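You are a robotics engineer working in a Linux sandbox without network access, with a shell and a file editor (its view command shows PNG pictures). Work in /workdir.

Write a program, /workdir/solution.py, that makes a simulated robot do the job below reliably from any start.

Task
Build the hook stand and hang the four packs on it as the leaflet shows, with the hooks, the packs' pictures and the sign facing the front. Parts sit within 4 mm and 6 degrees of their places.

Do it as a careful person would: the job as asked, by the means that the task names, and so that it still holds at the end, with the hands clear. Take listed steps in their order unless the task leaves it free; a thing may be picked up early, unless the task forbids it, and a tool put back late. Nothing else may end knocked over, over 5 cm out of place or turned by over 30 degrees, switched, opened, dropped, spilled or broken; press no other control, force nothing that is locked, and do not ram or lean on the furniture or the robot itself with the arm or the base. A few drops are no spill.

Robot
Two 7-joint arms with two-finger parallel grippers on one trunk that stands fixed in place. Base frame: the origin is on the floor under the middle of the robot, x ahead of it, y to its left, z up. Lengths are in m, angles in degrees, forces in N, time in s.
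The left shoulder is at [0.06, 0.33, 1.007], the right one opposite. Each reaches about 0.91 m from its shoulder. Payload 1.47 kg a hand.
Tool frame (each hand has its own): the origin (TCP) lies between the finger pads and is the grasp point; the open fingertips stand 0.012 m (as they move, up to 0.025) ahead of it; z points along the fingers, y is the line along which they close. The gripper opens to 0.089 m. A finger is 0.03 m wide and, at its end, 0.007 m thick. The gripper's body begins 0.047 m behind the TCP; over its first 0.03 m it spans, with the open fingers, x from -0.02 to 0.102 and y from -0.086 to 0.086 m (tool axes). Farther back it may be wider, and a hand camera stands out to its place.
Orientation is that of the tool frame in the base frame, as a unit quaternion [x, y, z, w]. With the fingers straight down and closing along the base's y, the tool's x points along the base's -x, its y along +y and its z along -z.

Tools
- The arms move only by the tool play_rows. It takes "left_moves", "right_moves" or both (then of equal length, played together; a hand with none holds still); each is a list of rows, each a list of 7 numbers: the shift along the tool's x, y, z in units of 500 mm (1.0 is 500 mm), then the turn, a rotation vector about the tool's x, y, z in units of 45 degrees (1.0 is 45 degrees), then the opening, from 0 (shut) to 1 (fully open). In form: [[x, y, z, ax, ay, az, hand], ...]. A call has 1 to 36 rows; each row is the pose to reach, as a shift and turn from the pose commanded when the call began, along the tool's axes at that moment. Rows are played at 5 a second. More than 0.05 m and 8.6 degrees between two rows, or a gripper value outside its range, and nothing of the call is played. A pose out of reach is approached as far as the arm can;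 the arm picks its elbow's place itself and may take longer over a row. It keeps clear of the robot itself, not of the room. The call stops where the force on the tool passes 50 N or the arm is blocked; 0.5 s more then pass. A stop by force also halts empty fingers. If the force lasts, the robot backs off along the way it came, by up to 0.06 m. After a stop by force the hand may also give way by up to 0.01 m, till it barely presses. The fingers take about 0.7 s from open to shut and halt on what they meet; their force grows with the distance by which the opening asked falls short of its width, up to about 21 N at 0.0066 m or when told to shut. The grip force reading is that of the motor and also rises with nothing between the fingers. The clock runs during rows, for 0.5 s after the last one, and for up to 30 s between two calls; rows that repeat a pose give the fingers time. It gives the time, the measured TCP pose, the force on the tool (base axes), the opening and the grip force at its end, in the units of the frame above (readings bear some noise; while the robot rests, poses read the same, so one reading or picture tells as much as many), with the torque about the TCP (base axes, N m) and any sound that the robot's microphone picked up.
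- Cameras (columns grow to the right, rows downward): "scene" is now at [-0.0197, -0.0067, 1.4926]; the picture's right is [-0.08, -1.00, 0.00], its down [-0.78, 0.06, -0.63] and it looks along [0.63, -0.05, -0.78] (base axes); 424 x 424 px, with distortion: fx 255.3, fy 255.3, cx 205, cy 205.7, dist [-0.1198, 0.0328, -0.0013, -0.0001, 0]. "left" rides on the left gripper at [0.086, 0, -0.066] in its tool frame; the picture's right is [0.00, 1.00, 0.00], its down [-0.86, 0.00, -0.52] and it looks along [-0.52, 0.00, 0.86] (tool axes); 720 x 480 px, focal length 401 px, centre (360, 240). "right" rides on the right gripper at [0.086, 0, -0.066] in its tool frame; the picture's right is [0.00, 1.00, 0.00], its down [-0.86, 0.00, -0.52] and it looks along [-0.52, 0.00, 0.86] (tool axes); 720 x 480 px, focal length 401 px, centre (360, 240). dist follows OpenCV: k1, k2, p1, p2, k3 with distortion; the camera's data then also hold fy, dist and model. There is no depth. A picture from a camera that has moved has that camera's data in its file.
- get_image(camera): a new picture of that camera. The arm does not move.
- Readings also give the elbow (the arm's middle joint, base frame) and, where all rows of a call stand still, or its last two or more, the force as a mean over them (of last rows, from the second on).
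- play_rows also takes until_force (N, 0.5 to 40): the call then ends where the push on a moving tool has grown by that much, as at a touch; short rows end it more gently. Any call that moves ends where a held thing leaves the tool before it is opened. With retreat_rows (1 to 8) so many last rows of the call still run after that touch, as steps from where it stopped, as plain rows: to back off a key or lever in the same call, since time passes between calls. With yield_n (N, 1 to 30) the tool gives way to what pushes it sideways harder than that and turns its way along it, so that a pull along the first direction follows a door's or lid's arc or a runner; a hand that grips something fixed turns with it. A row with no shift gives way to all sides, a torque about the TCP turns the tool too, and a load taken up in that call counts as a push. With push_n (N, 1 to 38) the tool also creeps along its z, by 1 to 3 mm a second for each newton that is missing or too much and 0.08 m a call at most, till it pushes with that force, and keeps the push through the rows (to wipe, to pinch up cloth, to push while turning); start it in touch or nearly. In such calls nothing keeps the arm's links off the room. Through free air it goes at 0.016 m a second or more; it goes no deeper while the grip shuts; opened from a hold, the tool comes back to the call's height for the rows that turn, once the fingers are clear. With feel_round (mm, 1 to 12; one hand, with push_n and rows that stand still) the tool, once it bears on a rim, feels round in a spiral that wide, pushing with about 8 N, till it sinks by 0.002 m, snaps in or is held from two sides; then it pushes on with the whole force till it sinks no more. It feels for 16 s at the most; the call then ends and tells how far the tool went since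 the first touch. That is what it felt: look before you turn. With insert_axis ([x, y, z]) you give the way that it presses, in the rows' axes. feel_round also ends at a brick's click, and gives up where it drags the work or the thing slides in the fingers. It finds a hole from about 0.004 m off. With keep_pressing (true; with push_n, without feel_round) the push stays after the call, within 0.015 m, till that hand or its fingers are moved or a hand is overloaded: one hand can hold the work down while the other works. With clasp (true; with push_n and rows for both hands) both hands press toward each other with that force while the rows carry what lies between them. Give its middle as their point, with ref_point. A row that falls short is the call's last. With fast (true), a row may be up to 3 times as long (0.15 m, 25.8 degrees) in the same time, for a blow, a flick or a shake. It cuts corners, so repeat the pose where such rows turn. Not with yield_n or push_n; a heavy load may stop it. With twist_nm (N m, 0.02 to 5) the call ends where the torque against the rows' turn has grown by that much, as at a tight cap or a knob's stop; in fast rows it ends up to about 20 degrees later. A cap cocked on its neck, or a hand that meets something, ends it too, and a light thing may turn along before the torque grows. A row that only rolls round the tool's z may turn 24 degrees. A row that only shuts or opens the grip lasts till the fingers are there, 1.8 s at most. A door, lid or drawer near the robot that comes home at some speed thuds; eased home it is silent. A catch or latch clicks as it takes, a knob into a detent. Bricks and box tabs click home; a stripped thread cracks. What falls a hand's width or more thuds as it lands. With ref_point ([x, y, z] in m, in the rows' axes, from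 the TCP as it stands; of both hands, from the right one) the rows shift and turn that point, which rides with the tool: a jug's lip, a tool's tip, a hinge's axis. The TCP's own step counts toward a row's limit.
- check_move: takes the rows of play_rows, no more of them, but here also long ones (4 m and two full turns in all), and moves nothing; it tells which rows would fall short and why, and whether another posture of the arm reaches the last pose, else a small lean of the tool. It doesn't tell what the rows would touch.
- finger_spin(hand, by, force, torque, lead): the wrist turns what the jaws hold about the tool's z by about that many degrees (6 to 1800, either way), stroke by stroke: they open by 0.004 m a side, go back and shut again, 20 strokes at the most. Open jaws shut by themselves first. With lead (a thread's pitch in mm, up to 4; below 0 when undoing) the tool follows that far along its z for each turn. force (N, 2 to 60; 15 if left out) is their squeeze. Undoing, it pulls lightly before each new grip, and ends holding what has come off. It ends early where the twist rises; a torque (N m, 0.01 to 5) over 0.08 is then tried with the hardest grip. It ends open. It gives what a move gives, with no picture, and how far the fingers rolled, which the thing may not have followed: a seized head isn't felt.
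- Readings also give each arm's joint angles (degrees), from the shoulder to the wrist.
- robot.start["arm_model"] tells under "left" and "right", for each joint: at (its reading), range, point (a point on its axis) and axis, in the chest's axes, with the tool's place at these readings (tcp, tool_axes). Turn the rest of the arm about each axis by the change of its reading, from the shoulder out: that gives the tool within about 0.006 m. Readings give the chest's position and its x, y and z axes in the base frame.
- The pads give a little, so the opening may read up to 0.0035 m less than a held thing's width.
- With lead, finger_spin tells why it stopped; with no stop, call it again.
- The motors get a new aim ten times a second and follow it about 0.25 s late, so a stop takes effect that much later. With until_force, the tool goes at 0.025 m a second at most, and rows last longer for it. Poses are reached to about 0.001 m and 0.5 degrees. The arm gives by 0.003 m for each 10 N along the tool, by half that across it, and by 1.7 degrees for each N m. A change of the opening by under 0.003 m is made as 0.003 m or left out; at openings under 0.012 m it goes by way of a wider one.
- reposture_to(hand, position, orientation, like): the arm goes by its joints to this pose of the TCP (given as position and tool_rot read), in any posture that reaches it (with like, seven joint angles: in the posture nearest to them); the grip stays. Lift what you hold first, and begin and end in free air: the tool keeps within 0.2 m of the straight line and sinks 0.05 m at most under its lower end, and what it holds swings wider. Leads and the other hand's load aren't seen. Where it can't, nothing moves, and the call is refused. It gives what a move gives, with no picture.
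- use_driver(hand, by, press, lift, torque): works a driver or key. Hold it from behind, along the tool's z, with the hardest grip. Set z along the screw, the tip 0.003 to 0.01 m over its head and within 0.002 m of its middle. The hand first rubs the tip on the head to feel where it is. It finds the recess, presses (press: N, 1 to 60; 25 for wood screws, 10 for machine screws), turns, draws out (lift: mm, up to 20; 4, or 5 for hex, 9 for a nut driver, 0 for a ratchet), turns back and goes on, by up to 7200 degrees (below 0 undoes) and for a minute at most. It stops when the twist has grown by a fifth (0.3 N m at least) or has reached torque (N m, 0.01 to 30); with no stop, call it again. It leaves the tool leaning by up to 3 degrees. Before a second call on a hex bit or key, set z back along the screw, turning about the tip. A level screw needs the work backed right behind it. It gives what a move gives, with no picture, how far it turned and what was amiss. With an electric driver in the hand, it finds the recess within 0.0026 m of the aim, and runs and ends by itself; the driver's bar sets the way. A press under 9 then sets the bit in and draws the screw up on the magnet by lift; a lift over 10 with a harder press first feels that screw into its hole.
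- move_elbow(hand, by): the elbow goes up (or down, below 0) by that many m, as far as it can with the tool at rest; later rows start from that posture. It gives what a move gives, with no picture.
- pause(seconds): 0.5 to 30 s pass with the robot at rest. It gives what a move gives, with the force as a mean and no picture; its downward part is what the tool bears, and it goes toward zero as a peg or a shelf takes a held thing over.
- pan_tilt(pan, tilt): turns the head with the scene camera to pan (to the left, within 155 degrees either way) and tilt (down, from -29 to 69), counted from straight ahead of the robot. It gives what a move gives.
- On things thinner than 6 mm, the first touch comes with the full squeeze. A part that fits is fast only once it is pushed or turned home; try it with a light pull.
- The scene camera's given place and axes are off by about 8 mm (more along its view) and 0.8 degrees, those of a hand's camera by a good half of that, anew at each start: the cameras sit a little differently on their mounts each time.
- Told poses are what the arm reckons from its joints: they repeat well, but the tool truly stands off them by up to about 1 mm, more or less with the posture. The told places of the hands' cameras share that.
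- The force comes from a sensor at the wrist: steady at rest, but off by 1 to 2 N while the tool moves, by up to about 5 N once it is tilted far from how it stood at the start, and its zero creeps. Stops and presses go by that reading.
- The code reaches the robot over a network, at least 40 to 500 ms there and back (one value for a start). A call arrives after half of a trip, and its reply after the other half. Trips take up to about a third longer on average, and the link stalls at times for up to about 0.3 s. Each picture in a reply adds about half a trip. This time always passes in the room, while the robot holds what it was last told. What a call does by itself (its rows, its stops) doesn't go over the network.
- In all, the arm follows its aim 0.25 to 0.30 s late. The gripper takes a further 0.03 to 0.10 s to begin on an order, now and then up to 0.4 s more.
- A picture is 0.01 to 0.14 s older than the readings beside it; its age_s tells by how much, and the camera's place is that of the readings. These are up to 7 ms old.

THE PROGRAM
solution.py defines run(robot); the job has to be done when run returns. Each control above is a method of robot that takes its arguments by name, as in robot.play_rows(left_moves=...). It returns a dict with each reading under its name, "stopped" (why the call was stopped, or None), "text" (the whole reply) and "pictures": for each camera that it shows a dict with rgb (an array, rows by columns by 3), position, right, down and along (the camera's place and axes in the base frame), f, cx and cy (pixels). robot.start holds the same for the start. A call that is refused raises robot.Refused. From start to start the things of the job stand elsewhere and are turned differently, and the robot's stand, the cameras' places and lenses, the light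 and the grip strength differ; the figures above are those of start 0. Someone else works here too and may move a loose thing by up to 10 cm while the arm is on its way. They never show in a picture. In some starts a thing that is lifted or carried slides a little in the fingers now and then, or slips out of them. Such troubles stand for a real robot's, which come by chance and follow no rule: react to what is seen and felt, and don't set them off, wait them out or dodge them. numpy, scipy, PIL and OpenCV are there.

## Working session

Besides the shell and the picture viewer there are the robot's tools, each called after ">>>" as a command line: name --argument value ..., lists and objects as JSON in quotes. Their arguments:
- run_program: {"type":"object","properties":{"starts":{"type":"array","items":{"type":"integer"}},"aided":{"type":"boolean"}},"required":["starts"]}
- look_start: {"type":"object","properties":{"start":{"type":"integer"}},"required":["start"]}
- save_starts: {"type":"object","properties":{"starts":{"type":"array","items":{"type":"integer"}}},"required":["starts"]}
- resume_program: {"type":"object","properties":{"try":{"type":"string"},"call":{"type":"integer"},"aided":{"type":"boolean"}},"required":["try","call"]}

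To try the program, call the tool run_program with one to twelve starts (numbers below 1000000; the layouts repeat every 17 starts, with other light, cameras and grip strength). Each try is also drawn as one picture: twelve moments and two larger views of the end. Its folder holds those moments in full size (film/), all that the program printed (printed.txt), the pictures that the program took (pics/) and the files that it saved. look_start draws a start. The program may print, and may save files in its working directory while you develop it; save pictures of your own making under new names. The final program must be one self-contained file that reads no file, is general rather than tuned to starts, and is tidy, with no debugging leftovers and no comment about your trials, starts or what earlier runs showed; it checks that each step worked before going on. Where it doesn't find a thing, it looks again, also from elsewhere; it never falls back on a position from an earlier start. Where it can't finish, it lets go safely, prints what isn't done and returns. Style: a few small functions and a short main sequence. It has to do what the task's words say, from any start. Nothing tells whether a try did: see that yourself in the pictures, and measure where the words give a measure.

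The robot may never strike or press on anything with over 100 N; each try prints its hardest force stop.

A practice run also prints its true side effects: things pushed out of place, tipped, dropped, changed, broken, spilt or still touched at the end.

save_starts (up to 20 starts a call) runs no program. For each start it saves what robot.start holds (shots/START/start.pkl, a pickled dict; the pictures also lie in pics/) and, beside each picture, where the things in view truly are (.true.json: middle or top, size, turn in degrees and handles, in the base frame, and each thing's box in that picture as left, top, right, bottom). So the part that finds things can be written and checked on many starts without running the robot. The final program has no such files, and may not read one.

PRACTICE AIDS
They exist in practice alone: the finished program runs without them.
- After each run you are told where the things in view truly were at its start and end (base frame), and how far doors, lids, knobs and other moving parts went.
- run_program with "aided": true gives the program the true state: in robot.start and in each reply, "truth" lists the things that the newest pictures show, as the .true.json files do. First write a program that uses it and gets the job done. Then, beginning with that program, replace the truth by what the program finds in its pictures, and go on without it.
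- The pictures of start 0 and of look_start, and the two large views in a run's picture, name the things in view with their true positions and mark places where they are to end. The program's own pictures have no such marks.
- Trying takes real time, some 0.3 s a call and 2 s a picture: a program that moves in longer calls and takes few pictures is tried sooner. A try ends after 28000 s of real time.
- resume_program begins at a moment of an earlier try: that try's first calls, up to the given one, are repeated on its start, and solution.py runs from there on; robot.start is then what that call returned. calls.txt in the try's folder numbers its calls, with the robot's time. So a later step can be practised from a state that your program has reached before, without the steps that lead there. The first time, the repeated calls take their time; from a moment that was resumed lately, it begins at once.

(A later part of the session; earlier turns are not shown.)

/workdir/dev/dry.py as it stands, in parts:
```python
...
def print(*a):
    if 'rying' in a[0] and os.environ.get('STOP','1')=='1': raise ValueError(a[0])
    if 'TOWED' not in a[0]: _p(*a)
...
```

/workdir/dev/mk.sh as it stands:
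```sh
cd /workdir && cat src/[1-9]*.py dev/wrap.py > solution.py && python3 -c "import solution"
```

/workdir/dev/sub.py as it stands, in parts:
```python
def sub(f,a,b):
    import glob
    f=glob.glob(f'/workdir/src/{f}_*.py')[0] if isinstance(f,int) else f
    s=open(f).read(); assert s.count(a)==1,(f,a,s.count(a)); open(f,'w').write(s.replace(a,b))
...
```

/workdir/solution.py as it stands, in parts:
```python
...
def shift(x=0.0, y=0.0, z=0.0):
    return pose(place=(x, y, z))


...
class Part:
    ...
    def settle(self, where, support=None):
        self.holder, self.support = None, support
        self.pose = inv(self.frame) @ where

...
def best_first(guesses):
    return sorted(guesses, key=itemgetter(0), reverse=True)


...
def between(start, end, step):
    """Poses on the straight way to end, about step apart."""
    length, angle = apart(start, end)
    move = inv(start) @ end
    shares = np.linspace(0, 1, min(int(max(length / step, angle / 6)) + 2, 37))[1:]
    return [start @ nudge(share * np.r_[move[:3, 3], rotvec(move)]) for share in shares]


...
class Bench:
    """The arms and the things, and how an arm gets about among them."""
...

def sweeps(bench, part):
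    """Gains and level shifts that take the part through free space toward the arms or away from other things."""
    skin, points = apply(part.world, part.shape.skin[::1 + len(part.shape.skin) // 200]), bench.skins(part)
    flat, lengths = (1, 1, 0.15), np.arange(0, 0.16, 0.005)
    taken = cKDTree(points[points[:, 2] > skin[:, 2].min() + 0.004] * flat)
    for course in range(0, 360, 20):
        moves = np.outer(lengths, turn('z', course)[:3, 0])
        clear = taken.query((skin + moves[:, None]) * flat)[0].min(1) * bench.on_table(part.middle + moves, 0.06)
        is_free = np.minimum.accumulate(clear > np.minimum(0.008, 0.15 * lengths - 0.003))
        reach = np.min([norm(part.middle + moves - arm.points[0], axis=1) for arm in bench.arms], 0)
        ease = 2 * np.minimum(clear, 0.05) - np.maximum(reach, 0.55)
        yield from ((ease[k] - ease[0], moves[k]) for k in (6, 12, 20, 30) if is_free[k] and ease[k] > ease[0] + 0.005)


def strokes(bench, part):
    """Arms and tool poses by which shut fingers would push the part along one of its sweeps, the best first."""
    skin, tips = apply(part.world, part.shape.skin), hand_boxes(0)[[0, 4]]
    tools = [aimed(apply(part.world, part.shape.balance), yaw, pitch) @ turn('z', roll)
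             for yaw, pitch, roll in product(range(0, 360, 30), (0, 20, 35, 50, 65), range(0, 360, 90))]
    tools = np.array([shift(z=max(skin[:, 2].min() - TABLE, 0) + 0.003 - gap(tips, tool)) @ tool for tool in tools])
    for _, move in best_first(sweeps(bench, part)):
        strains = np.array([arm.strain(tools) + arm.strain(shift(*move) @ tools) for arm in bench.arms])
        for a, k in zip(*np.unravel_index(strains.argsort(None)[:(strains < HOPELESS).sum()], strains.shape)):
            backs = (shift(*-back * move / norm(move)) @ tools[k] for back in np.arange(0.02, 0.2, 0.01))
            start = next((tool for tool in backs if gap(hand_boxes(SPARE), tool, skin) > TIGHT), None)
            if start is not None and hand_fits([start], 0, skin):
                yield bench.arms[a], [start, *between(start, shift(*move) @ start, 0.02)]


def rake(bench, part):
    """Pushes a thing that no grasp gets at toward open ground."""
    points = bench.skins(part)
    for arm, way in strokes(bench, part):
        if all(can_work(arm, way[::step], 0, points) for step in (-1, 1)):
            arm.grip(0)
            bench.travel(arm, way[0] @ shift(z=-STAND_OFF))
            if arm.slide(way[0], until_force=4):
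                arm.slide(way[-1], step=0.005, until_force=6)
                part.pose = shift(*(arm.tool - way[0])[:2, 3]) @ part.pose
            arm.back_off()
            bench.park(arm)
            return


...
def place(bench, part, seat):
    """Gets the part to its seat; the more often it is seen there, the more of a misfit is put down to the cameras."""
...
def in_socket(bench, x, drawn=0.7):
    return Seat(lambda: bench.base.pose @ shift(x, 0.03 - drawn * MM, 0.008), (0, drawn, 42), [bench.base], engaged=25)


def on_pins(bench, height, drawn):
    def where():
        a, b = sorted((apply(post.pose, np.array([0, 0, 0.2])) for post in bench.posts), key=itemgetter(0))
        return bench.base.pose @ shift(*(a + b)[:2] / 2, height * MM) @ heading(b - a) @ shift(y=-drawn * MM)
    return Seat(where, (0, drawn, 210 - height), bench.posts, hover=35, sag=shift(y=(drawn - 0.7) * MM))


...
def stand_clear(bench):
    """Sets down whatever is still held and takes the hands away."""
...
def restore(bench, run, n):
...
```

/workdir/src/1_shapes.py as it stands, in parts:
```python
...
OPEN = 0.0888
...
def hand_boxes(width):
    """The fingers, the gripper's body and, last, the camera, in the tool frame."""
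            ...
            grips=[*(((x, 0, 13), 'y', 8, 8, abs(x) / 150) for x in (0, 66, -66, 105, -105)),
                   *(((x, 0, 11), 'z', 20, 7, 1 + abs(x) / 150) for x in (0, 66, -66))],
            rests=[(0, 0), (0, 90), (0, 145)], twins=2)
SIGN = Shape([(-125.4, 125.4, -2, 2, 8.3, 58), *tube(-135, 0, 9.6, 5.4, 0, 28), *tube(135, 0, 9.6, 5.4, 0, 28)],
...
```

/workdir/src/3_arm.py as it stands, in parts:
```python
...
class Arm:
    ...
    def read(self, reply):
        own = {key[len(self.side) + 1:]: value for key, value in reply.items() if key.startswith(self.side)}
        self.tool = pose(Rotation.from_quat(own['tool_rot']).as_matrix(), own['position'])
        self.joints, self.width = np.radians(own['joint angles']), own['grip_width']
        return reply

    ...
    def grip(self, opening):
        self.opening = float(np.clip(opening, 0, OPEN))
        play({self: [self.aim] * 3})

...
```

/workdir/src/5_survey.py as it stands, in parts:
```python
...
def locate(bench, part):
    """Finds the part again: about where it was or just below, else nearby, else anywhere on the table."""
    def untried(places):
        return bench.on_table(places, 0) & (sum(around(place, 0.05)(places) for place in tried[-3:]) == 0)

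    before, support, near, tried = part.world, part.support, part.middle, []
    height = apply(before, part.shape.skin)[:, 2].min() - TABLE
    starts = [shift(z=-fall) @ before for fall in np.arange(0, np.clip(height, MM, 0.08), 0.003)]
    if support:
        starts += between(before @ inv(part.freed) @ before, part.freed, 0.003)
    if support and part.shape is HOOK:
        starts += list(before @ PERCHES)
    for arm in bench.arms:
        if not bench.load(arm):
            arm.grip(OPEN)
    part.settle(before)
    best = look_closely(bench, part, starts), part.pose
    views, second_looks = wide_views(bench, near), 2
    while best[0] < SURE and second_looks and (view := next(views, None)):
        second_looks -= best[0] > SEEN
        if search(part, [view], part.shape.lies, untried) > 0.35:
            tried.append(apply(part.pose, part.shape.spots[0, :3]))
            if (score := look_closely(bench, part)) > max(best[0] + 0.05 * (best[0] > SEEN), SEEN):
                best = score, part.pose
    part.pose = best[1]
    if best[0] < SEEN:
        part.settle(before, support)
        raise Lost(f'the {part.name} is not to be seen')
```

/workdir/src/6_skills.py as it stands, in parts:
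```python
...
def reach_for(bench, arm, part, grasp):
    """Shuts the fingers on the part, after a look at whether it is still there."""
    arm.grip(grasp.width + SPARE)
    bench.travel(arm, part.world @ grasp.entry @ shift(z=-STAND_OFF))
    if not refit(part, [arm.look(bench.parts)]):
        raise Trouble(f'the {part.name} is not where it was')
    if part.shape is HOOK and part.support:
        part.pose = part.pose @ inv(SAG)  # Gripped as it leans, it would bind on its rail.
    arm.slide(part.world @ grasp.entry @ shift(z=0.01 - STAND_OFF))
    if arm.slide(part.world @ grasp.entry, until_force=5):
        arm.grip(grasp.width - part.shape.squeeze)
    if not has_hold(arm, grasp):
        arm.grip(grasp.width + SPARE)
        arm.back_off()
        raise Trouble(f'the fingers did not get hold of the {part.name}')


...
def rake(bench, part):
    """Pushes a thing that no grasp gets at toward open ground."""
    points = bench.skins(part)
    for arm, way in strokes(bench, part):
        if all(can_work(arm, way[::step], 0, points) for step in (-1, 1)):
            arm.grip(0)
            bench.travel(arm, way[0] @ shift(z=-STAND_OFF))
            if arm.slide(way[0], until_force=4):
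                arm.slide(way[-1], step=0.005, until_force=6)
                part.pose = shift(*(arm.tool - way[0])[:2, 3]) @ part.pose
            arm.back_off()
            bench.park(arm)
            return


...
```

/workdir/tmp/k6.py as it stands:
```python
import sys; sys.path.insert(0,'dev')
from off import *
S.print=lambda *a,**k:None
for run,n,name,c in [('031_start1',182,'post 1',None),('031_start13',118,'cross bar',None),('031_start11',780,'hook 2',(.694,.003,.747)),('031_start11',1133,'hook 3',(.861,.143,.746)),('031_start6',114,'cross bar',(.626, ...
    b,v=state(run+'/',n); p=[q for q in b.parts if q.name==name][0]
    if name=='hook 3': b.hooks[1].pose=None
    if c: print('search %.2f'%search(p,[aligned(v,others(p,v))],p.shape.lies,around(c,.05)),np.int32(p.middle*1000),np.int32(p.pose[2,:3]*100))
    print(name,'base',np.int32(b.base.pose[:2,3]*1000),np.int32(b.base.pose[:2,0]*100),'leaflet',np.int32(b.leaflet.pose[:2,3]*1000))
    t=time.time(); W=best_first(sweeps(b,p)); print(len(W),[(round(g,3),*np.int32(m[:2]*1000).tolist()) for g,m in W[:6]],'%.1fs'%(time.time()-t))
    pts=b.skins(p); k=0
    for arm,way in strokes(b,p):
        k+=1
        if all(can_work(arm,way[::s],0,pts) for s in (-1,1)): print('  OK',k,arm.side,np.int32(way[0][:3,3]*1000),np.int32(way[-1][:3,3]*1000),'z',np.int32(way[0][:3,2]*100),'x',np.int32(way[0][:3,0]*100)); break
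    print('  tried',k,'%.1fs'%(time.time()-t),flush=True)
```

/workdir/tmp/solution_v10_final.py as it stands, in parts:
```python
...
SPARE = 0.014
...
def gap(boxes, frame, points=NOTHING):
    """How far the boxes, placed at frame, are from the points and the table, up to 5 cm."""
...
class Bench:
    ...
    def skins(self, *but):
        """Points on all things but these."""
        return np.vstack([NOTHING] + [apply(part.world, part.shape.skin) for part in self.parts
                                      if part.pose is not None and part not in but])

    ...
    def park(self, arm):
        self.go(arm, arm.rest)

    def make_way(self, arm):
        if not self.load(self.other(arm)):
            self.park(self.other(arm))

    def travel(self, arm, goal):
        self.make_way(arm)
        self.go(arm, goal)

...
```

```bash
cd /workdir && cp -r src tmp/src_before_v11 && cat dev/sub.py && cat > tmp/e.py <<'E'
exec(open('dev/sub.py').read())
sub(4, '''    def make_way(self, arm):
''', '''    def set_jaws(self, arm, opening):
        """Opens or shuts an empty hand, which is parked first if its fingers would touch something."""
        points = self.skins()
        if min(gap(hand_boxes(width), arm.tool, points) for width in np.linspace(arm.width, opening, 8)) < 0.004:
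            self.park(arm)
        arm.grip(opening)

    def make_way(self, arm):
''')
sub(5, "            arm.grip(OPEN)\n", "            bench.set_jaws(arm, OPEN)\n")
sub(6, '''    arm.grip(grasp.width + SPARE)
    bench.travel(''', '''    bench.set_jaws(arm, grasp.width + SPARE)
    bench.travel(''')
sub(6, "            arm.grip(0)\n", "            bench.set_jaws(arm, 0)\n")
sub(1, """                   *(((x, 0, 11), 'z', 20, 7, 1 + abs(x) / 150) for x in (0, 66, -66))],
""", """                   *(((x, 0, 11), 'z', 20, 7, 1 + abs(x) / 150) for x in (0, 66, -66)),
                   *(((x, 0, 13.2), 'z', 24.4, 7, 2) for x in (99, -99))],
""")
E
python3 tmp/e.py; grep -n "grip(" src/*.py
```

```text
def sub(f,a,b):
    import glob
    f=glob.glob(f'/workdir/src/{f}_*.py')[0] if isinstance(f,int) else f
    s=open(f).read(); assert s.count(a)==1,(f,a,s.count(a)); open(f,'w').write(s.replace(a,b))
def swap(n,a,b,new):
    import glob
    f=glob.glob(f'/workdir/src/{n}_*.py')[0] if isinstance(n,int) else n
    s=open(f).read(); i=s.index(a); j=s.index(b,i) if b else len(s); open(f,'w').write(s[:i]+new+s[j:])
src/3_arm.py:145:    def grip(self, opening):
src/4_bench.py:152:        arm.grip(opening)
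src/6_skills.py:48:        arm.grip(grasp.width - part.shape.squeeze)
src/6_skills.py:50:        arm.grip(grasp.width + SPARE)
src/6_skills.py:108:    arm.grip(arm.width + 0.011)
```

```bash
cd /workdir && cat > tmp/e.py <<'E'
exec(open('dev/sub.py').read())
sub(6, "def sweeps(bench, part):", "def sweeps(bench, part, first_course):")
sub(6, "    for course in range(0, 360, 20):\n        moves", "    for course in range(first_course, first_course + 360, 20):\n        moves")
sub(6, '''def strokes(bench, part):
    """Arms and tool poses by which shut fingers would push the part along one of its sweeps, the best first."""''',
'''def strokes(bench, part, moves):
    """Arms and tool poses by which shut fingers would push the part by one of the moves, in their order."""''')
sub(6, "    for _, move in best_first(sweeps(bench, part)):\n", "    for move in moves:\n        ahead = move / norm(move)\n")
sub(6, "shift(*-back * move / norm(move)) @ tools[k]", "shift(*-back * ahead) @ tools[k]")
sub(6, "between(start, shift(*move) @ start, 0.02)]", "between(start, shift(*move + 0.012 * ahead) @ start, 0.02)]")
sub(6, '''def rake(bench, part):
    """Pushes a thing that no grasp gets at toward open ground."""''', '''def rake(bench, part, count):
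    """Pushes a thing that no grasp gets at toward open ground, on another course at each count."""''')
sub(6, "in strokes(bench, part):", "in strokes(bench, part, [move for _, move in best_first(sweeps(bench, part, 7 * count))]):")
sub(6, "rake(bench, part)\n", "rake(bench, part, count)\n")
E
python3 tmp/e.py; sh dev/mk.sh; cat > tmp/res4.py <<'E'

def _run(robot):
    b = Bench(robot); restore(b, '040_start10', 291)
    place(b, b.bar, on_pins(b, 168, drawn=2.2))
    print('PLACED'); stand_clear(b)
E
cat tmp/res4.py >> solution.py; python3 -c "import solution"
```

```text
(no output)
```

>>> resume_program --try "040_start10" --call 291 --aided true

```text
start 10: the program ran to its end; ended at 509 s after 53 calls; force stops 0; side effects: none; picture: runs/041_start10/film.png
truly, at the start (base frame, m): stand base middle [0.684, -0.01, 0.765], turned 126.0 degrees; stand post middle [0.672, 0.454, 0.853], turned -61.0 degrees; stand post middle [0.716, 0.376, 0.853], turned -61.0 degrees; cross bar middle [0.475, 0.053, 0.753], turned -93.0 degrees; display hook middle [0.567, 0.427, 0.78], turned -61.0 degrees; display hook middle [0.591, 0.385, 0.78], turned -61.0 degrees; display hook middle [0.614, 0.343, 0.78], turned -61.0 degrees; display hook middle [0.638, 0.301, 0.78], turned -61.0 degrees; hair tie pack middle [0.399, -0.205, 0.788], turned -49.0 degrees; dental floss pack middle [0.708, -0.246, 0.788], turned -95.0 degrees; plaster pack middle [0.514, -0.214, 0.788], turned -86.0 degrees; lip balm pack middle [0.672, -0.313, 0.788], turned -94.0 degrees; offer sign middle [0.421, 0.078, 0.769], turned -93.0 degrees
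truly, at the end (base frame, m): stand base middle [0.578, 0.042, 0.765], turned 87.0 degrees; stand post middle [0.54, -0.091, 0.849], turned -93.0 degrees; stand post middle [0.555, 0.179, 0.849], turned 177.0 degrees; cross bar middle [0.548, 0.044, 0.921], turned 87.0 degrees; display hook middle [0.567, 0.426, 0.78], turned -61.0 degrees; display hook middle [0.591, 0.385, 0.78], turned -61.0 degrees; display hook middle [0.614, 0.343, 0.78], turned -61.0 degrees; display hook middle [0.637, 0.301, 0.78], turned -61.0 degrees; hair tie pack middle [0.399, -0.205, 0.788], turned -49.0 degrees; dental floss pack middle [0.708, -0.246, 0.788], turned -95.0 degrees; plaster pack middle [0.514, -0.214, 0.788], turned -86.0 degrees; lip balm pack middle [0.672, -0.313, 0.788], turned -94.0 degrees; offer sign middle [0.421, 0.078, 0.769], turned -93.0 degrees
```

```bash
cd /workdir && sh dev/mk.sh && sed -i 's/sweeps(b,p))/sweeps(b,p,7))/; s/strokes(b,p):/strokes(b,p,[m for _,m in W]):/' tmp/k6.py && OMP_NUM_THREADS=1 timeout 500 python3 tmp/k6.py; cat dev/dry.sh; cat dev/dryfall.sh; nproc; grep -l "no grasp" runs/03[2-9]*/printed.txt runs/04*/printed.txt
```

```text
post 1 base [620 150] [ 59 -80] leaflet [981 101]
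12 [(np.float64(0.096), -90, 119), (np.float64(0.067), -60, 79), (np.float64(0.055), -43, 143), (np.float64(0.042), -36, 47), (np.float64(0.04), -29, 95), (np.float64(0.025), -17, 57)] 0.1s
  OK 246 left [809 139 770] [813 210 770] z [ 34   0 -93] x [-93   0 -34]
  tried 246 2.2s
cross bar base [ 738 -115] [  0 -99] leaflet [974 -76]
14 [(np.float64(0.086), -29, 95), (np.float64(0.081), -43, 143), (np.float64(0.06), 5, 99), (np.float64(0.046), 23, 55), (np.float64(0.038), 3, 59), (np.float64(0.03), -17, 57)] 0.2s
  OK 476 right [ 543 -257  770] [ 571 -191  770] z [-29 -17 -93] x [ 81  46 -34]
  tried 476 3.3s
search 0.92 [693   2 745] [ -1  22 -97]
hook 2 base [574 -44] [-13 -99] leaflet [929 -23]
22 [(np.float64(0.081), -7, -149), (np.float64(0.08), 29, -95), (np.float64(0.056), 43, -143), (np.float64(0.056), -5, -99), (np.float64(0.055), 17, -57), (np.float64(0.046), 39, 92)] 0.1s
  tried 2454 8.4s
search 0.82 [859 143 748] [99  9 -4]
hook 3 base [574 -44] [-13 -99] leaflet [929 -23]
32 [(np.float64(0.175), -133, -68), (np.float64(0.129), -125, 81), (np.float64(0.104), -97, 22), (np.float64(0.103), -90, 119), (np.float64(0.1), -99, -12), (np.float64(0.09), -83, 54)] 0.1s
  tried 334 1.8s
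search 0.40 [ 626 -398  754] [  1  59 -80]
cross bar base [644 -95] [16 98] leaflet [ 927 -115]
1 [(np.float64(0.029), -29, 6)] 0.1s
  tried 108 0.7s
cd /workdir; rm -f tmp/a.png tmp/dd*; echo "$@" | tr ' ' '\n' | OMP_NUM_THREADS=1 xargs -P2 -I{} sh -c 'python3 dev/dry.py {} > tmp/dd{} 2>&1'
for i in "$@"; do cat tmp/dd$i; done
python3 -c "
import cv2,sys,numpy as np
T=[cv2.imread(f'tmp/dry{i}.png') for i in sys.argv[1:]]; w=2 if len(T)<5 else 3
while len(T)%w: T.append(T[0]*0)
cv2.imwrite('tmp/a.png',np.vstack([np.hstack(T[i:i+w]) for i in range(0,len(T),w)]))" "$@"
cd /workdir; K=$1; N=$2; shift 2; echo "$@" | tr ' ' '\n' | OMP_NUM_THREADS=1 xargs -P2 -I{} sh -c "python3 dev/dryfall.py {} $K $N > tmp/df{} 2>&1"
for i in "$@"; do cat tmp/df$i; done | sort -s -k2,4
2
runs/033_start1/printed.txt
runs/034_start13/printed.txt
runs/036_start12/printed.txt
runs/040_start10/printed.txt
runs/040_start4/printed.txt
runs/040_start7/printed.txt
```

```bash
cd /workdir && grep -n "no grasp" -B3 -A12 runs/033_start1/printed.txt | cut -c1-170 | head -40; head -5 runs/033_start1/calls.txt; sh dev/mk.sh; cat > tmp/res4.py <<'E'

def _run(robot):
    b = Bench(robot); restore(b, '031_start1', 182)
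    for p in b.parts:
        if p.holder: p.settle(p.world)
    place(b, b.posts[0], in_socket(b, .135))
    print('PLACED'); stand_clear(b)
E
cat tmp/res4.py >> solution.py; python3 -c "import solution"
```

```text
1:Trying again: no grasp takes the post 1 toward its place.
2-  #186 play_rows left {'until_force': 4} f [0.3 0.1 1.2] w 0.0 T [-9. 17.  1.]  
3-  #187 play_rows left {'until_force': 6} f [0.3 0.2 0.9] w 0.0 T [-9. 13.  0.]  
4-#190 LOCATE base
5-  v198 best base 2 0.85 [620.6 151.  765.6] err [-0.4  1.   0.6] yaw 0.2 tilt 0.1/0 cpu 16
6-  v198 fit post 2 moved [-0.7  0.9 -0.2][ 0.3  0.1 -0.6] agree 0.87 err [ 0.2  1.  -0.1] yaw -0.5 tilt 0.2/0 
7-  #198 located, moved [-0.1  0.1  0.1][-0.  0. -0.] err [-0.4  1.   0.6] yaw 0.2 tilt 0.1/0
8-#198 LOCATE post 1
9-  v206 best post 1 2 0.23 [791.1 235.  746.2] err [-5.9 11.  -1.8] yaw 3.4 tilt 90.7/90 cpu 17
10-  v203 best post 1 2 0.75 [797.3 223.8 747. ] err [ 0.3 -0.2 -1. ] yaw -0.2 tilt 90.6/90 cpu 18
11-  misfit post 1 15.5 4.0deg [-8.  -0.8 -3.4]
12-  v206 best post 1 2 0.72 [797.2 223.9 747. ] err [ 0.2 -0.1 -1. ] yaw 0.1 tilt 90.7/90 cpu 18
13-  v206 best post 1 2 0.73 [797.1 223.9 747. ] err [ 0.1 -0.1 -1. ] yaw 0.1 tilt 90.7/90 cpu 18
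1 3.7 s reposture_to
2 6.5 s reposture_to
3 7.7 s pause
4 8.1 s get_image
5 11.1 s reposture_to
```

>>> resume_program --try "031_start1" --call 182 --aided true

```text
start 1: the program ran to its end; ended at 724 s after 156 calls; force stops 0; side effects: none; picture: runs/042_start1/film.png
truly, at the start (base frame, m): stand base middle [0.672, 0.102, 0.765], turned -67.0 degrees; stand post middle [0.629, 0.533, 0.853], turned -68.0 degrees; stand post middle [0.663, 0.45, 0.853], turned -68.0 degrees; cross bar middle [0.516, 0.104, 0.753], turned -94.0 degrees; display hook middle [0.522, 0.519, 0.78], turned -68.0 degrees; display hook middle [0.54, 0.474, 0.78], turned -68.0 degrees; display hook middle [0.558, 0.43, 0.78], turned -68.0 degrees; display hook middle [0.576, 0.385, 0.78], turned -68.0 degrees; hair tie pack middle [0.527, -0.164, 0.788], turned -85.0 degrees; dental floss pack middle [0.744, -0.161, 0.788], turned -128.0 degrees; plaster pack middle [0.627, -0.137, 0.788], turned 34.0 degrees; lip balm pack middle [0.644, -0.292, 0.788], turned -47.0 degrees; offer sign middle [0.457, 0.033, 0.769], turned 91.0 degrees; parts board middle [0.591, 0.469, 0.765], turned -68.0 degrees
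truly, at the end (base frame, m): stand base middle [0.621, 0.15, 0.765], turned -54.0 degrees; stand post middle [0.565, 0.277, 0.849], turned -54.0 degrees; stand post middle [0.725, 0.059, 0.849], turned -54.0 degrees; cross bar middle [0.494, 0.677, 0.753], turned 0.0 degrees; display hook middle [0.522, 0.519, 0.78], turned -68.0 degrees; display hook middle [0.54, 0.474, 0.78], turned -68.0 degrees; display hook middle [0.558, 0.43, 0.78], turned -68.0 degrees; display hook middle [0.576, 0.385, 0.78], turned -68.0 degrees; hair tie pack middle [0.527, -0.164, 0.788], turned -85.0 degrees; dental floss pack middle [0.744, -0.161, 0.788], turned -128.0 degrees; plaster pack middle [0.627, -0.137, 0.788], turned 34.0 degrees; lip balm pack middle [0.644, -0.292, 0.788], turned -47.0 degrees; offer sign middle [0.457, 0.033, 0.769], turned 91.0 degrees
```

```bash
cd /workdir && cat src/[1-9]*.py > solution.py && cp solution.py tmp/solution_v11_final.py && awk 'length>120{print FILENAME": "FNR}' solution.py; wc -l solution.py; python3 - <<'E'
import ast,re
s=open('/workdir/solution.py').read(); t=ast.parse(s)
names=set()
for n in ast.walk(t):
    if isinstance(n,(ast.FunctionDef,ast.ClassDef)): names.add(n.name)
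    if isinstance(n,(ast.Import,ast.ImportFrom)): names|={a.asname or a.name for a in n.names}
    if isinstance(n,ast.Name) and isinstance(n.ctx,ast.Store): names.add(n.id)
    if isinstance(n,ast.Attribute) and isinstance(n.ctx,ast.Store): names.add(n.attr)
    if isinstance(n,ast.arg): names.add(n.arg)
print([n for n in names if len(re.findall(r'\b'+n+r'\b',s))<2])
print(re.findall(r'open\(|pickle|truth|imwrite|time\.',s))
E
python3 -c "import solution"
```

```text
1753 solution.py
['run']
[]
```

>>> run_program --starts '[124,125,126,127,128,129,130,131,132,133,134,135]'

```text
start 124: the program ran to its end; ended at 822 s after 508 calls; force stops 0; side effects: none; picture: runs/043_start124/film.png
truly, at the start (base frame, m): stand base middle [0.744, -0.132, 0.765], turned 99.0 degrees; stand post middle [0.754, 0.279, 0.853], turned -66.0 degrees; stand post middle [0.791, 0.197, 0.853], turned -66.0 degrees; cross bar middle [0.575, -0.186, 0.753], turned -84.0 degrees; display hook middle [0.646, 0.26, 0.78], turned -66.0 degrees; display hook middle [0.666, 0.216, 0.78], turned -66.0 degrees; display hook middle [0.686, 0.172, 0.78], turned -66.0 degrees; display hook middle [0.706, 0.129, 0.78], turned -66.0 degrees; dental floss pack middle [0.681, -0.363, 0.788], turned -106.0 degrees; plaster pack middle [0.562, -0.383, 0.788], turned -87.0 degrees; lip balm pack middle [0.791, -0.385, 0.788], turned -105.0 degrees; offer sign middle [0.487, -0.107, 0.769], turned 80.0 degrees
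truly, at the end (base frame, m): stand base middle [0.562, -0.104, 0.765], turned 97.0 degrees; stand post middle [0.55, -0.242, 0.849], turned -173.0 degrees; stand post middle [0.517, 0.026, 0.849], turned -83.0 degrees; cross bar middle [0.534, -0.108, 0.921], turned -83.0 degrees; display hook middle [0.552, -0.005, 0.919], turned 97.0 degrees; display hook middle [0.56, -0.072, 0.919], turned 97.0 degrees; display hook middle [0.568, -0.137, 0.919], turned 97.0 degrees; display hook middle [0.576, -0.203, 0.919], turned 97.0 degrees; hair tie pack middle [0.583, -0.202, 0.874], turned 97.0 degrees; dental floss pack middle [0.574, -0.137, 0.874], turned 97.0 degrees; plaster pack middle [0.564, -0.071, 0.874], turned 97.0 degrees; lip balm pack middle [0.556, -0.005, 0.874], turned 97.0 degrees; offer sign middle [0.535, -0.107, 0.959], turned 97.0 degrees

start 125: the program ran to its end; ended at 1773 s after 898 calls; force stops 0; side effects: none; picture: runs/043_start125/film.png
truly, at the start (base frame, m): stand base middle [0.645, -0.096, 0.765], turned 80.0 degrees; stand post middle [0.526, 0.31, 0.853], turned -64.0 degrees; stand post middle [0.565, 0.229, 0.853], turned -64.0 degrees; cross bar middle [0.511, -0.202, 0.753], turned -87.0 degrees; display hook middle [0.42, 0.289, 0.78], turned -64.0 degrees; display hook middle [0.44, 0.246, 0.78], turned -64.0 degrees; display hook middle [0.461, 0.203, 0.78], turned -64.0 degrees; display hook middle [0.482, 0.159, 0.78], turned -64.0 degrees; hair tie pack middle [0.447, -0.411, 0.788], turned -77.0 degrees; dental floss pack middle [0.589, -0.305, 0.788], turned -130.0 degrees; plaster pack middle [0.537, -0.392, 0.788], turned 158.0 degrees; lip balm pack middle [0.678, -0.365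, 0.788], turned -68.0 degrees; offer sign middle [0.394, -0.144, 0.769], turned -101.0 degrees; parts board middle [0.492, 0.244, 0.765], turned -64.0 degrees
truly, at the end (base frame, m): stand base middle [0.526, -0.088, 0.765], turned 40.0 degrees; stand post middle [0.404, -0.152, 0.849], turned -50.0 degrees; stand post middle [0.61, 0.022, 0.849], turned -49.0 degrees; cross bar middle [0.507, -0.065, 0.921], turned -140.0 degrees; display hook middle [0.601, -0.025, 0.919], turned 40.0 degrees; display hook middle [0.551, -0.068, 0.919], turned 40.0 degrees; display hook middle [0.501, -0.11, 0.919], turned 40.0 degrees; hair tie pack middle [0.563, -0.281, 0.752], turned 50.0 degrees; dental floss pack middle [0.617, -0.243, 0.752], turned 25.0 degrees; plaster pack middle [0.547, -0.064, 0.874], turned 41.0 degrees; lip balm pack middle [0.836, -0.224, 0.76], turned 121.0 degrees; offer sign middle [0.412, -0.226, 0.85], turned -111.0 degrees
Trying again: the right arm was stopped (right hand): the held thing left the tool; the commanded pose is now the measured one.
Trying again: the stand is not where it was.
Trying again: the left arm was stopped (left hand): the held thing left the tool; the commanded pose is now the measured one.
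Trying again: the sign is not where it was.
Trying again: the sign is not where it was.
Trying again: the sign is not where it was.
Trying again: the sign is not where it was.
Trying again: the sign is not where it was.
Trying again: the sign is not where it was.
Trying again: the sign is not where it was.
Trying again: the sign is not where it was.
Trying again: the sign is not where it was.
Trying again: the sign is not where it was.
Trying again: the right arm was stopped (right hand): the held thing left the tool; the commanded pose is now the measured one.
Stopped: the sign is not to be seen. Not done: sign.

start 126: the program ran to its end; ended at 169 s after 74 calls; force stops 0; side effects: none; picture: runs/043_start126/film.png
truly, at the start (base frame, m): stand base middle [0.673, -0.027, 0.765], turned -145.0 degrees; stand post middle [0.649, 0.325, 0.853], turned -117.0 degrees; stand post middle [0.607, 0.245, 0.853], turned -117.0 degrees; cross bar middle [0.46, -0.124, 0.753], turned -96.0 degrees; display hook middle [0.568, 0.398, 0.78], turned -117.0 degrees; display hook middle [0.546, 0.355, 0.78], turned -117.0 degrees; display hook middle [0.524, 0.313, 0.78], turned -117.0 degrees; display hook middle [0.502, 0.27, 0.78], turned -117.0 degrees; hair tie pack middle [0.531, -0.414, 0.788], turned -143.0 degrees; dental floss pack middle [0.626, -0.219, 0.788], turned -63.0 degrees; plaster pack middle [0.449, -0.35, 0.788], turned -136.0 degrees; lip balm pack middle [0.716, -0.31, 0.788], turned -93.0 degrees; offer sign middle [0.387, -0.09, 0.769], turned -82.0 degrees; parts board middle [0.575, 0.313, 0.765], turned -117.0 degrees
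truly, at the end (base frame, m): stand base middle [0.673, -0.027, 0.765], turned -145.0 degrees; stand post middle [0.649, 0.325, 0.853], turned -117.0 degrees; stand post middle [0.607, 0.245, 0.853], turned -117.0 degrees; cross bar middle [0.46, -0.124, 0.753], turned -96.0 degrees; hair tie pack middle [0.531, -0.414, 0.788], turned -143.0 degrees; dental floss pack middle [0.626, -0.219, 0.788], turned -63.0 degrees; plaster pack middle [0.449, -0.35, 0.788], turned -136.0 degrees; lip balm pack middle [0.716, -0.31, 0.788], turned -93.0 degrees; offer sign middle [0.38, 0.192, 0.769], turned -85.0 degrees; parts board middle [0.575, 0.313, 0.765], turned -117.0 degrees
Trying again: the sign has slipped out of the fingers.
Trying again: the left arm was stopped (left hand): the held thing left the tool; the commanded pose is now the measured one.
Trying again: the left arm has no clear way.
Trying again: the left arm has no clear way.
Trying again: the left arm has no clear way.
Trying again: the left arm has no clear way.
Trying again: the left arm has no clear way.
Trying again: the left arm has no clear way.
Trying again: the left arm has no clear way.
Trying again: the left arm has no clear way.
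Trying again: the left arm has no clear way.
Trying again: the left arm has no clear way.
Trying again: the left arm has no clear way.
Trying again: the left arm has no clear way.
Trying again: the sign could not be put in its place.
Trying again: the left arm has no clear way.
Trying again: the left arm has no clear way.
Trying again: the left arm has no clear way.
Trying again: the left arm has no clear way.
Trying again: the left arm has no clear way.
Trying again: the left arm has no clear way.
Trying again: the left arm has no clear way.
Trying again: the left arm has no clear way.
Trying again: the left arm has no clear way.
Trying again: the left arm has no clear way.
Trying again: the left arm has no clear way.
Trying again: the left arm has no clear way.
Trying again: the left arm has no clear way.
Stopped: the base could not be put in its place. Not done: post 1, post 2, cross bar, hook 1, hook 2, hook 3, hook 4, red pack, yellow pack, green pack, purple pack, sign.
The hands may not be clear: the left arm has no clear way.

start 127: the program ran to its end; ended at 1114 s after 601 calls; force stops 0; side effects: none; picture: runs/043_start127/film.png
truly, at the start (base frame, m): stand base middle [0.741, 0.127, 0.765], turned 77.0 degrees; stand post middle [0.694, 0.453, 0.853], turned -124.0 degrees; stand post middle [0.643, 0.379, 0.853], turned -124.0 degrees; cross bar middle [0.587, 0.093, 0.753], turned 101.0 degrees; display hook middle [0.622, 0.535, 0.78], turned -124.0 degrees; display hook middle [0.595, 0.495, 0.78], turned -124.0 degrees; display hook middle [0.568, 0.456, 0.78], turned -124.0 degrees; display hook middle [0.541, 0.416, 0.78], turned -124.0 degrees; hair tie pack middle [0.53, -0.18, 0.788], turned -53.0 degrees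; dental floss pack middle [0.661, -0.097, 0.788], turned -97.0 degrees; plaster pack middle [0.59, -0.09, 0.788], turned -109.0 degrees; lip balm pack middle [0.703, -0.298, 0.788], turned 72.0 degrees; offer sign middle [0.505, 0.102, 0.769], turned -91.0 degrees
truly, at the end (base frame, m): stand base middle [0.564, 0.122, 0.765], turned 76.0 degrees; stand post middle [0.502, -0.001, 0.849], turned -104.0 degrees; stand post middle [0.57, 0.26, 0.849], turned -104.0 degrees; cross bar middle [0.537, 0.129, 0.921], turned -104.0 degrees; display hook middle [0.591, 0.217, 0.919], turned 76.0 degrees; display hook middle [0.574, 0.153, 0.919], turned 76.0 degrees; display hook middle [0.558, 0.089, 0.919], turned 76.0 degrees; display hook middle [0.541, 0.025, 0.919], turned 76.0 degrees; hair tie pack middle [0.546, 0.023, 0.874], turned 75.0 degrees; dental floss pack middle [0.563, 0.087, 0.874], turned 75.0 degrees; plaster pack middle [0.58, 0.151, 0.874], turned 75.0 degrees; lip balm pack middle [0.597, 0.215, 0.874], turned 75.0 degrees; offer sign middle [0.537, 0.129, 0.959], turned 75.0 degrees
Trying again: the left arm was stopped (left hand): the held thing left the tool; the commanded pose is now the measured one.

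start 128: the program ran to its end; ended at 774 s after 462 calls; force stops 0; side effects: none; picture: runs/043_start128/film.png
truly, at the start (base frame, m): stand base middle [0.533, -0.011, 0.765], turned 89.0 degrees; stand post middle [0.562, 0.37, 0.853], turned -109.0 degrees; stand post middle [0.533, 0.284, 0.853], turned -109.0 degrees; cross bar middle [0.774, 0.11, 0.753], turned -66.0 degrees; display hook middle [0.47, 0.429, 0.78], turned -109.0 degrees; display hook middle [0.455, 0.384, 0.78], turned -109.0 degrees; display hook middle [0.44, 0.338, 0.78], turned -109.0 degrees; display hook middle [0.424, 0.293, 0.78], turned -109.0 degrees; hair tie pack middle [0.589, -0.242, 0.788], turned 57.0 degrees; dental floss pack middle [0.674, -0.252, 0.788], turned -48.0 degrees; plaster pack middle [0.42, -0.134, 0.788], turned -21.0 degrees; lip balm pack middle [0.684, -0.191, 0.788], turned -99.0 degrees; offer sign middle [0.366, 0.058, 0.769], turned -88.0 degrees; parts board middle [0.49, 0.346, 0.765], turned -109.0 degrees
truly, at the end (base frame, m): stand base middle [0.533, -0.011, 0.765], turned 89.0 degrees; stand post middle [0.501, -0.146, 0.849], turned -91.0 degrees; stand post middle [0.506, 0.124, 0.849], turned -91.0 degrees; cross bar middle [0.504, -0.011, 0.921], turned -91.0 degrees; display hook middle [0.537, 0.087, 0.919], turned 89.0 degrees; display hook middle [0.535, 0.021, 0.919], turned 89.0 degrees; display hook middle [0.534, -0.045, 0.919], turned 89.0 degrees; display hook middle [0.533, -0.111, 0.919], turned 89.0 degrees; hair tie pack middle [0.54, -0.11, 0.875], turned 89.0 degrees; dental floss pack middle [0.542, -0.045, 0.875], turned 89.0 degrees; plaster pack middle [0.541, 0.02, 0.875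], turned 89.0 degrees; lip balm pack middle [0.541, 0.087, 0.875], turned 89.0 degrees; offer sign middle [0.505, -0.01, 0.959], turned 89.0 degrees; parts board middle [0.49, 0.347, 0.765], turned -109.0 degrees
Trying again: the purple pack has slid too far in the fingers.
Trying again: the purple pack has slid too far in the fingers.

start 129: the program ran to its end; ended at 796 s after 485 calls; force stops 0; side effects: none; picture: runs/043_start129/film.png
truly, at the start (base frame, m): stand base middle [0.684, -0.01, 0.765], turned 126.0 degrees; stand post middle [0.672, 0.454, 0.853], turned -61.0 degrees; stand post middle [0.716, 0.376, 0.853], turned -61.0 degrees; cross bar middle [0.475, 0.053, 0.753], turned -93.0 degrees; display hook middle [0.567, 0.427, 0.78], turned -61.0 degrees; display hook middle [0.591, 0.385, 0.78], turned -61.0 degrees; display hook middle [0.614, 0.343, 0.78], turned -61.0 degrees; display hook middle [0.638, 0.301, 0.78], turned -61.0 degrees; hair tie pack middle [0.399, -0.205, 0.788], turned -49.0 degrees; dental floss pack middle [0.708, -0.246, 0.788], turned -95.0 degrees; plaster pack middle [0.514, -0.214, 0.788], turned -86.0 degrees; lip balm pack middle [0.672, -0.313, 0.788], turned -94.0 degrees; offer sign middle [0.421, 0.078, 0.769], turned -93.0 degrees
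truly, at the end (base frame, m): stand base middle [0.577, 0.042, 0.765], turned 87.0 degrees; stand post middle [0.54, -0.091, 0.849], turned -93.0 degrees; stand post middle [0.556, 0.179, 0.849], turned -93.0 degrees; cross bar middle [0.549, 0.044, 0.921], turned -93.0 degrees; display hook middle [0.585, 0.14, 0.919], turned 87.0 degrees; display hook middle [0.581, 0.074, 0.919], turned 87.0 degrees; display hook middle [0.577, 0.008, 0.919], turned 87.0 degrees; display hook middle [0.573, -0.057, 0.919], turned 87.0 degrees; hair tie pack middle [0.579, -0.058, 0.874], turned 86.0 degrees; dental floss pack middle [0.584, 0.008, 0.874], turned 86.0 degrees; plaster pack middle [0.587, 0.074, 0.874], turned 87.0 degrees; lip balm pack middle [0.59, 0.141, 0.874], turned 87.0 degrees; offer sign middle [0.55, 0.044, 0.959], turned 87.0 degrees
Trying again: no grasp takes the cross bar toward its place.

start 130: the program ran to its end; ended at 619 s after 402 calls; force stops 0; side effects: none; picture: runs/043_start130/film.png
truly, at the start (base frame, m): stand base middle [0.575, -0.044, 0.765], turned -98.0 degrees; stand post middle [0.673, 0.314, 0.853], turned -90.0 degrees; stand post middle [0.674, 0.224, 0.853], turned -90.0 degrees; cross bar middle [0.444, 0.025, 0.753], turned -91.0 degrees; display hook middle [0.568, 0.341, 0.78], turned -90.0 degrees; display hook middle [0.568, 0.293, 0.78], turned -90.0 degrees; display hook middle [0.569, 0.245, 0.78], turned -90.0 degrees; display hook middle [0.569, 0.197, 0.78], turned -90.0 degrees; hair tie pack middle [0.457, -0.39, 0.788], turned -101.0 degrees; dental floss pack middle [0.572, -0.29, 0.788], turned 130.0 degrees; plaster pack middle [0.407, -0.261, 0.788], turned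 -135.0 degrees; lip balm pack middle [0.635, -0.297, 0.788], turned -83.0 degrees; offer sign middle [0.374, 0.022, 0.769], turned -85.0 degrees; parts board middle [0.614, 0.269, 0.765], turned -90.0 degrees
truly, at the end (base frame, m): stand base middle [0.575, -0.044, 0.765], turned -98.0 degrees; stand post middle [0.622, 0.086, 0.849], turned -98.0 degrees; stand post middle [0.587, -0.182, 0.849], turned -98.0 degrees; cross bar middle [0.603, -0.048, 0.921], turned -98.0 degrees; display hook middle [0.56, -0.142, 0.919], turned -98.0 degrees; display hook middle [0.569, -0.076, 0.919], turned -98.0 degrees; display hook middle [0.578, -0.011, 0.919], turned -98.0 degrees; display hook middle [0.586, 0.054, 0.919], turned -98.0 degrees; hair tie pack middle [0.582, 0.055, 0.875], turned -97.0 degrees; dental floss pack middle [0.571, -0.011, 0.875], turned -97.0 degrees; plaster pack middle [0.564, -0.075, 0.875], turned -97.0 degrees; lip balm pack middle [0.555, -0.142, 0.875], turned -98.0 degrees; offer sign middle [0.603, -0.048, 0.959], turned -98.0 degrees

start 131: the program ran to its end; ended at 896 s after 515 calls; force stops 0; side effects: none; picture: runs/043_start131/film.png
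truly, at the start (base frame, m): stand base middle [0.695, -0.008, 0.765], turned -175.0 degrees; stand post middle [0.691, 0.401, 0.853], turned -62.0 degrees; stand post middle [0.733, 0.322, 0.853], turned -62.0 degrees; cross bar middle [0.441, 0.002, 0.753], turned -90.0 degrees; display hook middle [0.585, 0.376, 0.78], turned -62.0 degrees; display hook middle [0.608, 0.333, 0.78], turned -62.0 degrees; display hook middle [0.63, 0.291, 0.78], turned -62.0 degrees; display hook middle [0.653, 0.248, 0.78], turned -62.0 degrees; hair tie pack middle [0.504, -0.272, 0.788], turned -102.0 degrees; dental floss pack middle [0.572, -0.162, 0.788], turned -82.0 degrees; plaster pack middle [0.66, -0.295, 0.788], turned -118.0 degrees; lip balm pack middle [0.799, -0.328, 0.788], turned 38.0 degrees; offer sign middle [0.487, 0.039, 0.769], turned 86.0 degrees; parts board middle [0.659, 0.333, 0.765], turned -62.0 degrees
truly, at the end (base frame, m): stand base middle [0.574, 0.023, 0.765], turned -109.0 degrees; stand post middle [0.646, 0.141, 0.849], turned -109.0 degrees; stand post middle [0.556, -0.114, 0.849], turned -109.0 degrees; cross bar middle [0.6, 0.014, 0.921], turned -109.0 degrees; display hook middle [0.539, -0.069, 0.919], turned -109.0 degrees; display hook middle [0.561, -0.007, 0.919], turned -109.0 degrees; display hook middle [0.583, 0.055, 0.919], turned -109.0 degrees; display hook middle [0.605, 0.117, 0.919], turned -109.0 degrees; hair tie pack middle [0.6, 0.119, 0.874], turned -110.0 degrees; dental floss pack middle [0.578, 0.058, 0.874], turned -109.0 degrees; plaster pack middle [0.556, -0.005, 0.874], turned -110.0 degrees; lip balm pack middle [0.533, -0.068, 0.874], turned -110.0 degrees; offer sign middle [0.6, 0.014, 0.959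], turned -110.0 degrees

start 132: the program ran to its end; ended at 1096 s after 632 calls; force stops 0; side effects: none; picture: runs/043_start132/film.png
truly, at the start (base frame, m): stand base middle [0.739, -0.115, 0.765], turned -90.0 degrees; stand post middle [0.679, 0.297, 0.853], turned -66.0 degrees; stand post middle [0.716, 0.215, 0.853], turned -66.0 degrees; cross bar middle [0.546, -0.114, 0.753], turned -103.0 degrees; display hook middle [0.572, 0.279, 0.78], turned -66.0 degrees; display hook middle [0.592, 0.235, 0.78], turned -66.0 degrees; display hook middle [0.611, 0.192, 0.78], turned -66.0 degrees; display hook middle [0.63, 0.148, 0.78], turned -66.0 degrees; hair tie pack middle [0.654, -0.346, 0.788], turned -85.0 degrees; dental floss pack middle [0.601, -0.355, 0.788], turned -90.0 degrees; plaster pack middle [0.535, -0.311, 0.788], turned -117.0 degrees; lip balm pack middle [0.715, -0.332, 0.788], turned -50.0 degrees; offer sign middle [0.453, -0.153, 0.769], turned -82.0 degrees; parts board middle [0.643, 0.232, 0.765], turned -66.0 degrees
truly, at the end (base frame, m): stand base middle [0.504, -0.076, 0.765], turned -87.0 degrees; stand post middle [0.527, 0.06, 0.849], turned -87.0 degrees; stand post middle [0.54, -0.21, 0.849], turned -87.0 degrees; cross bar middle [0.532, -0.075, 0.921], turned -87.0 degrees; display hook middle [0.507, -0.175, 0.919], turned -87.0 degrees; display hook middle [0.504, -0.109, 0.919], turned -87.0 degrees; display hook middle [0.5, -0.043, 0.919], turned -87.0 degrees; display hook middle [0.497, 0.022, 0.919], turned -87.0 degrees; hair tie pack middle [0.491, 0.021, 0.874], turned -87.0 degrees; dental floss pack middle [0.494, -0.043, 0.874], turned -87.0 degrees; plaster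 pack middle [0.497, -0.109, 0.874], turned -87.0 degrees; lip balm pack middle [0.501, -0.175, 0.874], turned -87.0 degrees; offer sign middle [0.531, -0.075, 0.959], turned -87.0 degrees
Trying again: the cross bar has slipped out of the fingers.
Trying again: the yellow pack has slipped out of the fingers.
Trying again: the right arm has no clear way.

start 133: the program ran to its end; ended at 631 s after 426 calls; force stops 0; side effects: none; picture: runs/043_start133/film.png
truly, at the start (base frame, m): stand base middle [0.688, 0.024, 0.765], turned -32.0 degrees; stand post middle [0.652, 0.407, 0.853], turned -58.0 degrees; stand post middle [0.699, 0.33, 0.853], turned -58.0 degrees; cross bar middle [0.46, -0.028, 0.753], turned -88.0 degrees; display hook middle [0.548, 0.375, 0.78], turned -58.0 degrees; display hook middle [0.573, 0.334, 0.78], turned -58.0 degrees; display hook middle [0.598, 0.293, 0.78], turned -58.0 degrees; display hook middle [0.623, 0.252, 0.78], turned -58.0 degrees; hair tie pack middle [0.421, -0.334, 0.788], turned -54.0 degrees; dental floss pack middle [0.578, -0.233, 0.788], turned -124.0 degrees; plaster pack middle [0.551, -0.311, 0.788], turned -87.0 degrees; lip balm pack middle [0.685, -0.283, 0.788], turned -88.0 degrees; offer sign middle [0.399, 0.167, 0.769], turned 86.0 degrees; parts board middle [0.624, 0.337, 0.765], turned -58.0 degrees
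truly, at the end (base frame, m): stand base middle [0.62, 0.059, 0.765], turned -27.0 degrees; stand post middle [0.513, 0.146, 0.849], turned -26.0 degrees; stand post middle [0.754, 0.025, 0.849], turned -26.0 degrees; cross bar middle [0.633, 0.085, 0.921], turned -26.0 degrees; display hook middle [0.709, 0.013, 0.919], turned -26.0 degrees; display hook middle [0.65, 0.042, 0.919], turned -26.0 degrees; display hook middle [0.591, 0.072, 0.919], turned -26.0 degrees; display hook middle [0.531, 0.101, 0.919], turned -26.0 degrees; hair tie pack middle [0.529, 0.096, 0.874], turned -26.0 degrees; dental floss pack middle [0.588, 0.066, 0.874], turned -27.0 degrees; plaster pack middle [0.647, 0.037, 0.874], turned -27.0 degrees; lip balm pack middle [0.707, 0.008, 0.874], turned -26.0 degrees; offer sign middle [0.632, 0.084, 0.959], turned -26.0 degrees

start 134: the program ran to its end; ended at 885 s after 493 calls; force stops 0; side effects: none; picture: runs/043_start134/film.png
truly, at the start (base frame, m): stand base middle [0.761, 0.05, 0.765], turned 37.0 degrees; stand post middle [0.726, 0.385, 0.853], turned -87.0 degrees; stand post middle [0.73, 0.295, 0.853], turned -87.0 degrees; cross bar middle [0.541, 0.07, 0.753], turned -85.0 degrees; display hook middle [0.619, 0.407, 0.78], turned -87.0 degrees; display hook middle [0.622, 0.359, 0.78], turned -87.0 degrees; display hook middle [0.624, 0.311, 0.78], turned -87.0 degrees; display hook middle [0.626, 0.263, 0.78], turned -87.0 degrees; hair tie pack middle [0.559, -0.412, 0.788], turned 96.0 degrees; dental floss pack middle [0.727, -0.26, 0.788], turned -77.0 degrees; plaster pack middle [0.676, -0.325, 0.788], turned -82.0 degrees; lip balm pack middle [0.719, -0.409, 0.788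], turned -120.0 degrees; offer sign middle [0.45, 0.093, 0.769], turned -76.0 degrees; parts board middle [0.668, 0.337, 0.765], turned -87.0 degrees
truly, at the end (base frame, m): stand base middle [0.508, -0.086, 0.765], turned 77.0 degrees; stand post middle [0.448, -0.211, 0.849], turned -103.0 degrees; stand post middle [0.51, 0.052, 0.849], turned -103.0 degrees; cross bar middle [0.48, -0.08, 0.921], turned -103.0 degrees; display hook middle [0.532, 0.009, 0.919], turned 77.0 degrees; display hook middle [0.517, -0.056, 0.919], turned 77.0 degrees; display hook middle [0.502, -0.119, 0.919], turned 77.0 degrees; display hook middle [0.487, -0.184, 0.919], turned 77.0 degrees; hair tie pack middle [0.494, -0.185, 0.874], turned 77.0 degrees; dental floss pack middle [0.508, -0.121, 0.874], turned 77.0 degrees; plaster pack middle [0.522, -0.057, 0.874], turned 76.0 degrees; lip balm pack middle [0.537, 0.007, 0.874], turned 76.0 degrees; offer sign middle [0.481, -0.08, 0.959], turned 77.0 degrees
Trying again: no hand gets at the socket.

start 135: the program ran to its end; ended at 697 s after 442 calls; force stops 0; side effects: none; picture: runs/043_start135/film.png
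truly, at the start (base frame, m): stand base middle [0.71, 0.088, 0.765], turned -74.0 degrees; stand post middle [0.805, 0.44, 0.853], turned -94.0 degrees; stand post middle [0.799, 0.351, 0.853], turned -94.0 degrees; cross bar middle [0.574, 0.126, 0.753], turned -92.0 degrees; display hook middle [0.702, 0.474, 0.78], turned -94.0 degrees; display hook middle [0.699, 0.426, 0.78], turned -94.0 degrees; display hook middle [0.696, 0.378, 0.78], turned -94.0 degrees; display hook middle [0.693, 0.33, 0.78], turned -94.0 degrees; hair tie pack middle [0.715, -0.319, 0.788], turned 59.0 degrees; dental floss pack middle [0.666, -0.194, 0.788], turned -64.0 degrees; plaster pack middle [0.566, -0.145, 0.788], turned -133.0 degrees; lip balm pack middle [0.763, -0.204, 0.788], turned -92.0 degrees; offer sign middle [0.483, 0.007, 0.769], turned 97.0 degrees
truly, at the end (base frame, m): stand base middle [0.572, 0.16, 0.765], turned -50.0 degrees; stand post middle [0.507, 0.282, 0.849], turned -50.0 degrees; cross bar middle [0.594, 0.179, 0.921], turned -50.0 degrees; display hook middle [0.636, 0.083, 0.919], turned -50.0 degrees; display hook middle [0.593, 0.133, 0.919], turned -50.0 degrees; display hook middle [0.55, 0.184, 0.919], turned -50.0 degrees; display hook middle [0.506, 0.236, 0.919], turned -50.0 degrees; hair tie pack middle [0.503, 0.232, 0.874], turned -50.0 degrees; dental floss pack middle [0.546, 0.179, 0.874], turned -50.0 degrees; plaster pack middle [0.589, 0.129, 0.874], turned -50.0 degrees; lip balm pack middle [0.631, 0.079, 0.874], turned -50.0 degrees; offer sign middle [0.593, 0.179, 0.959], turned -50.0 degrees
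Trying again: the left arm was stopped (left hand): the held thing left the tool; the commanded pose is now the measured one.
```

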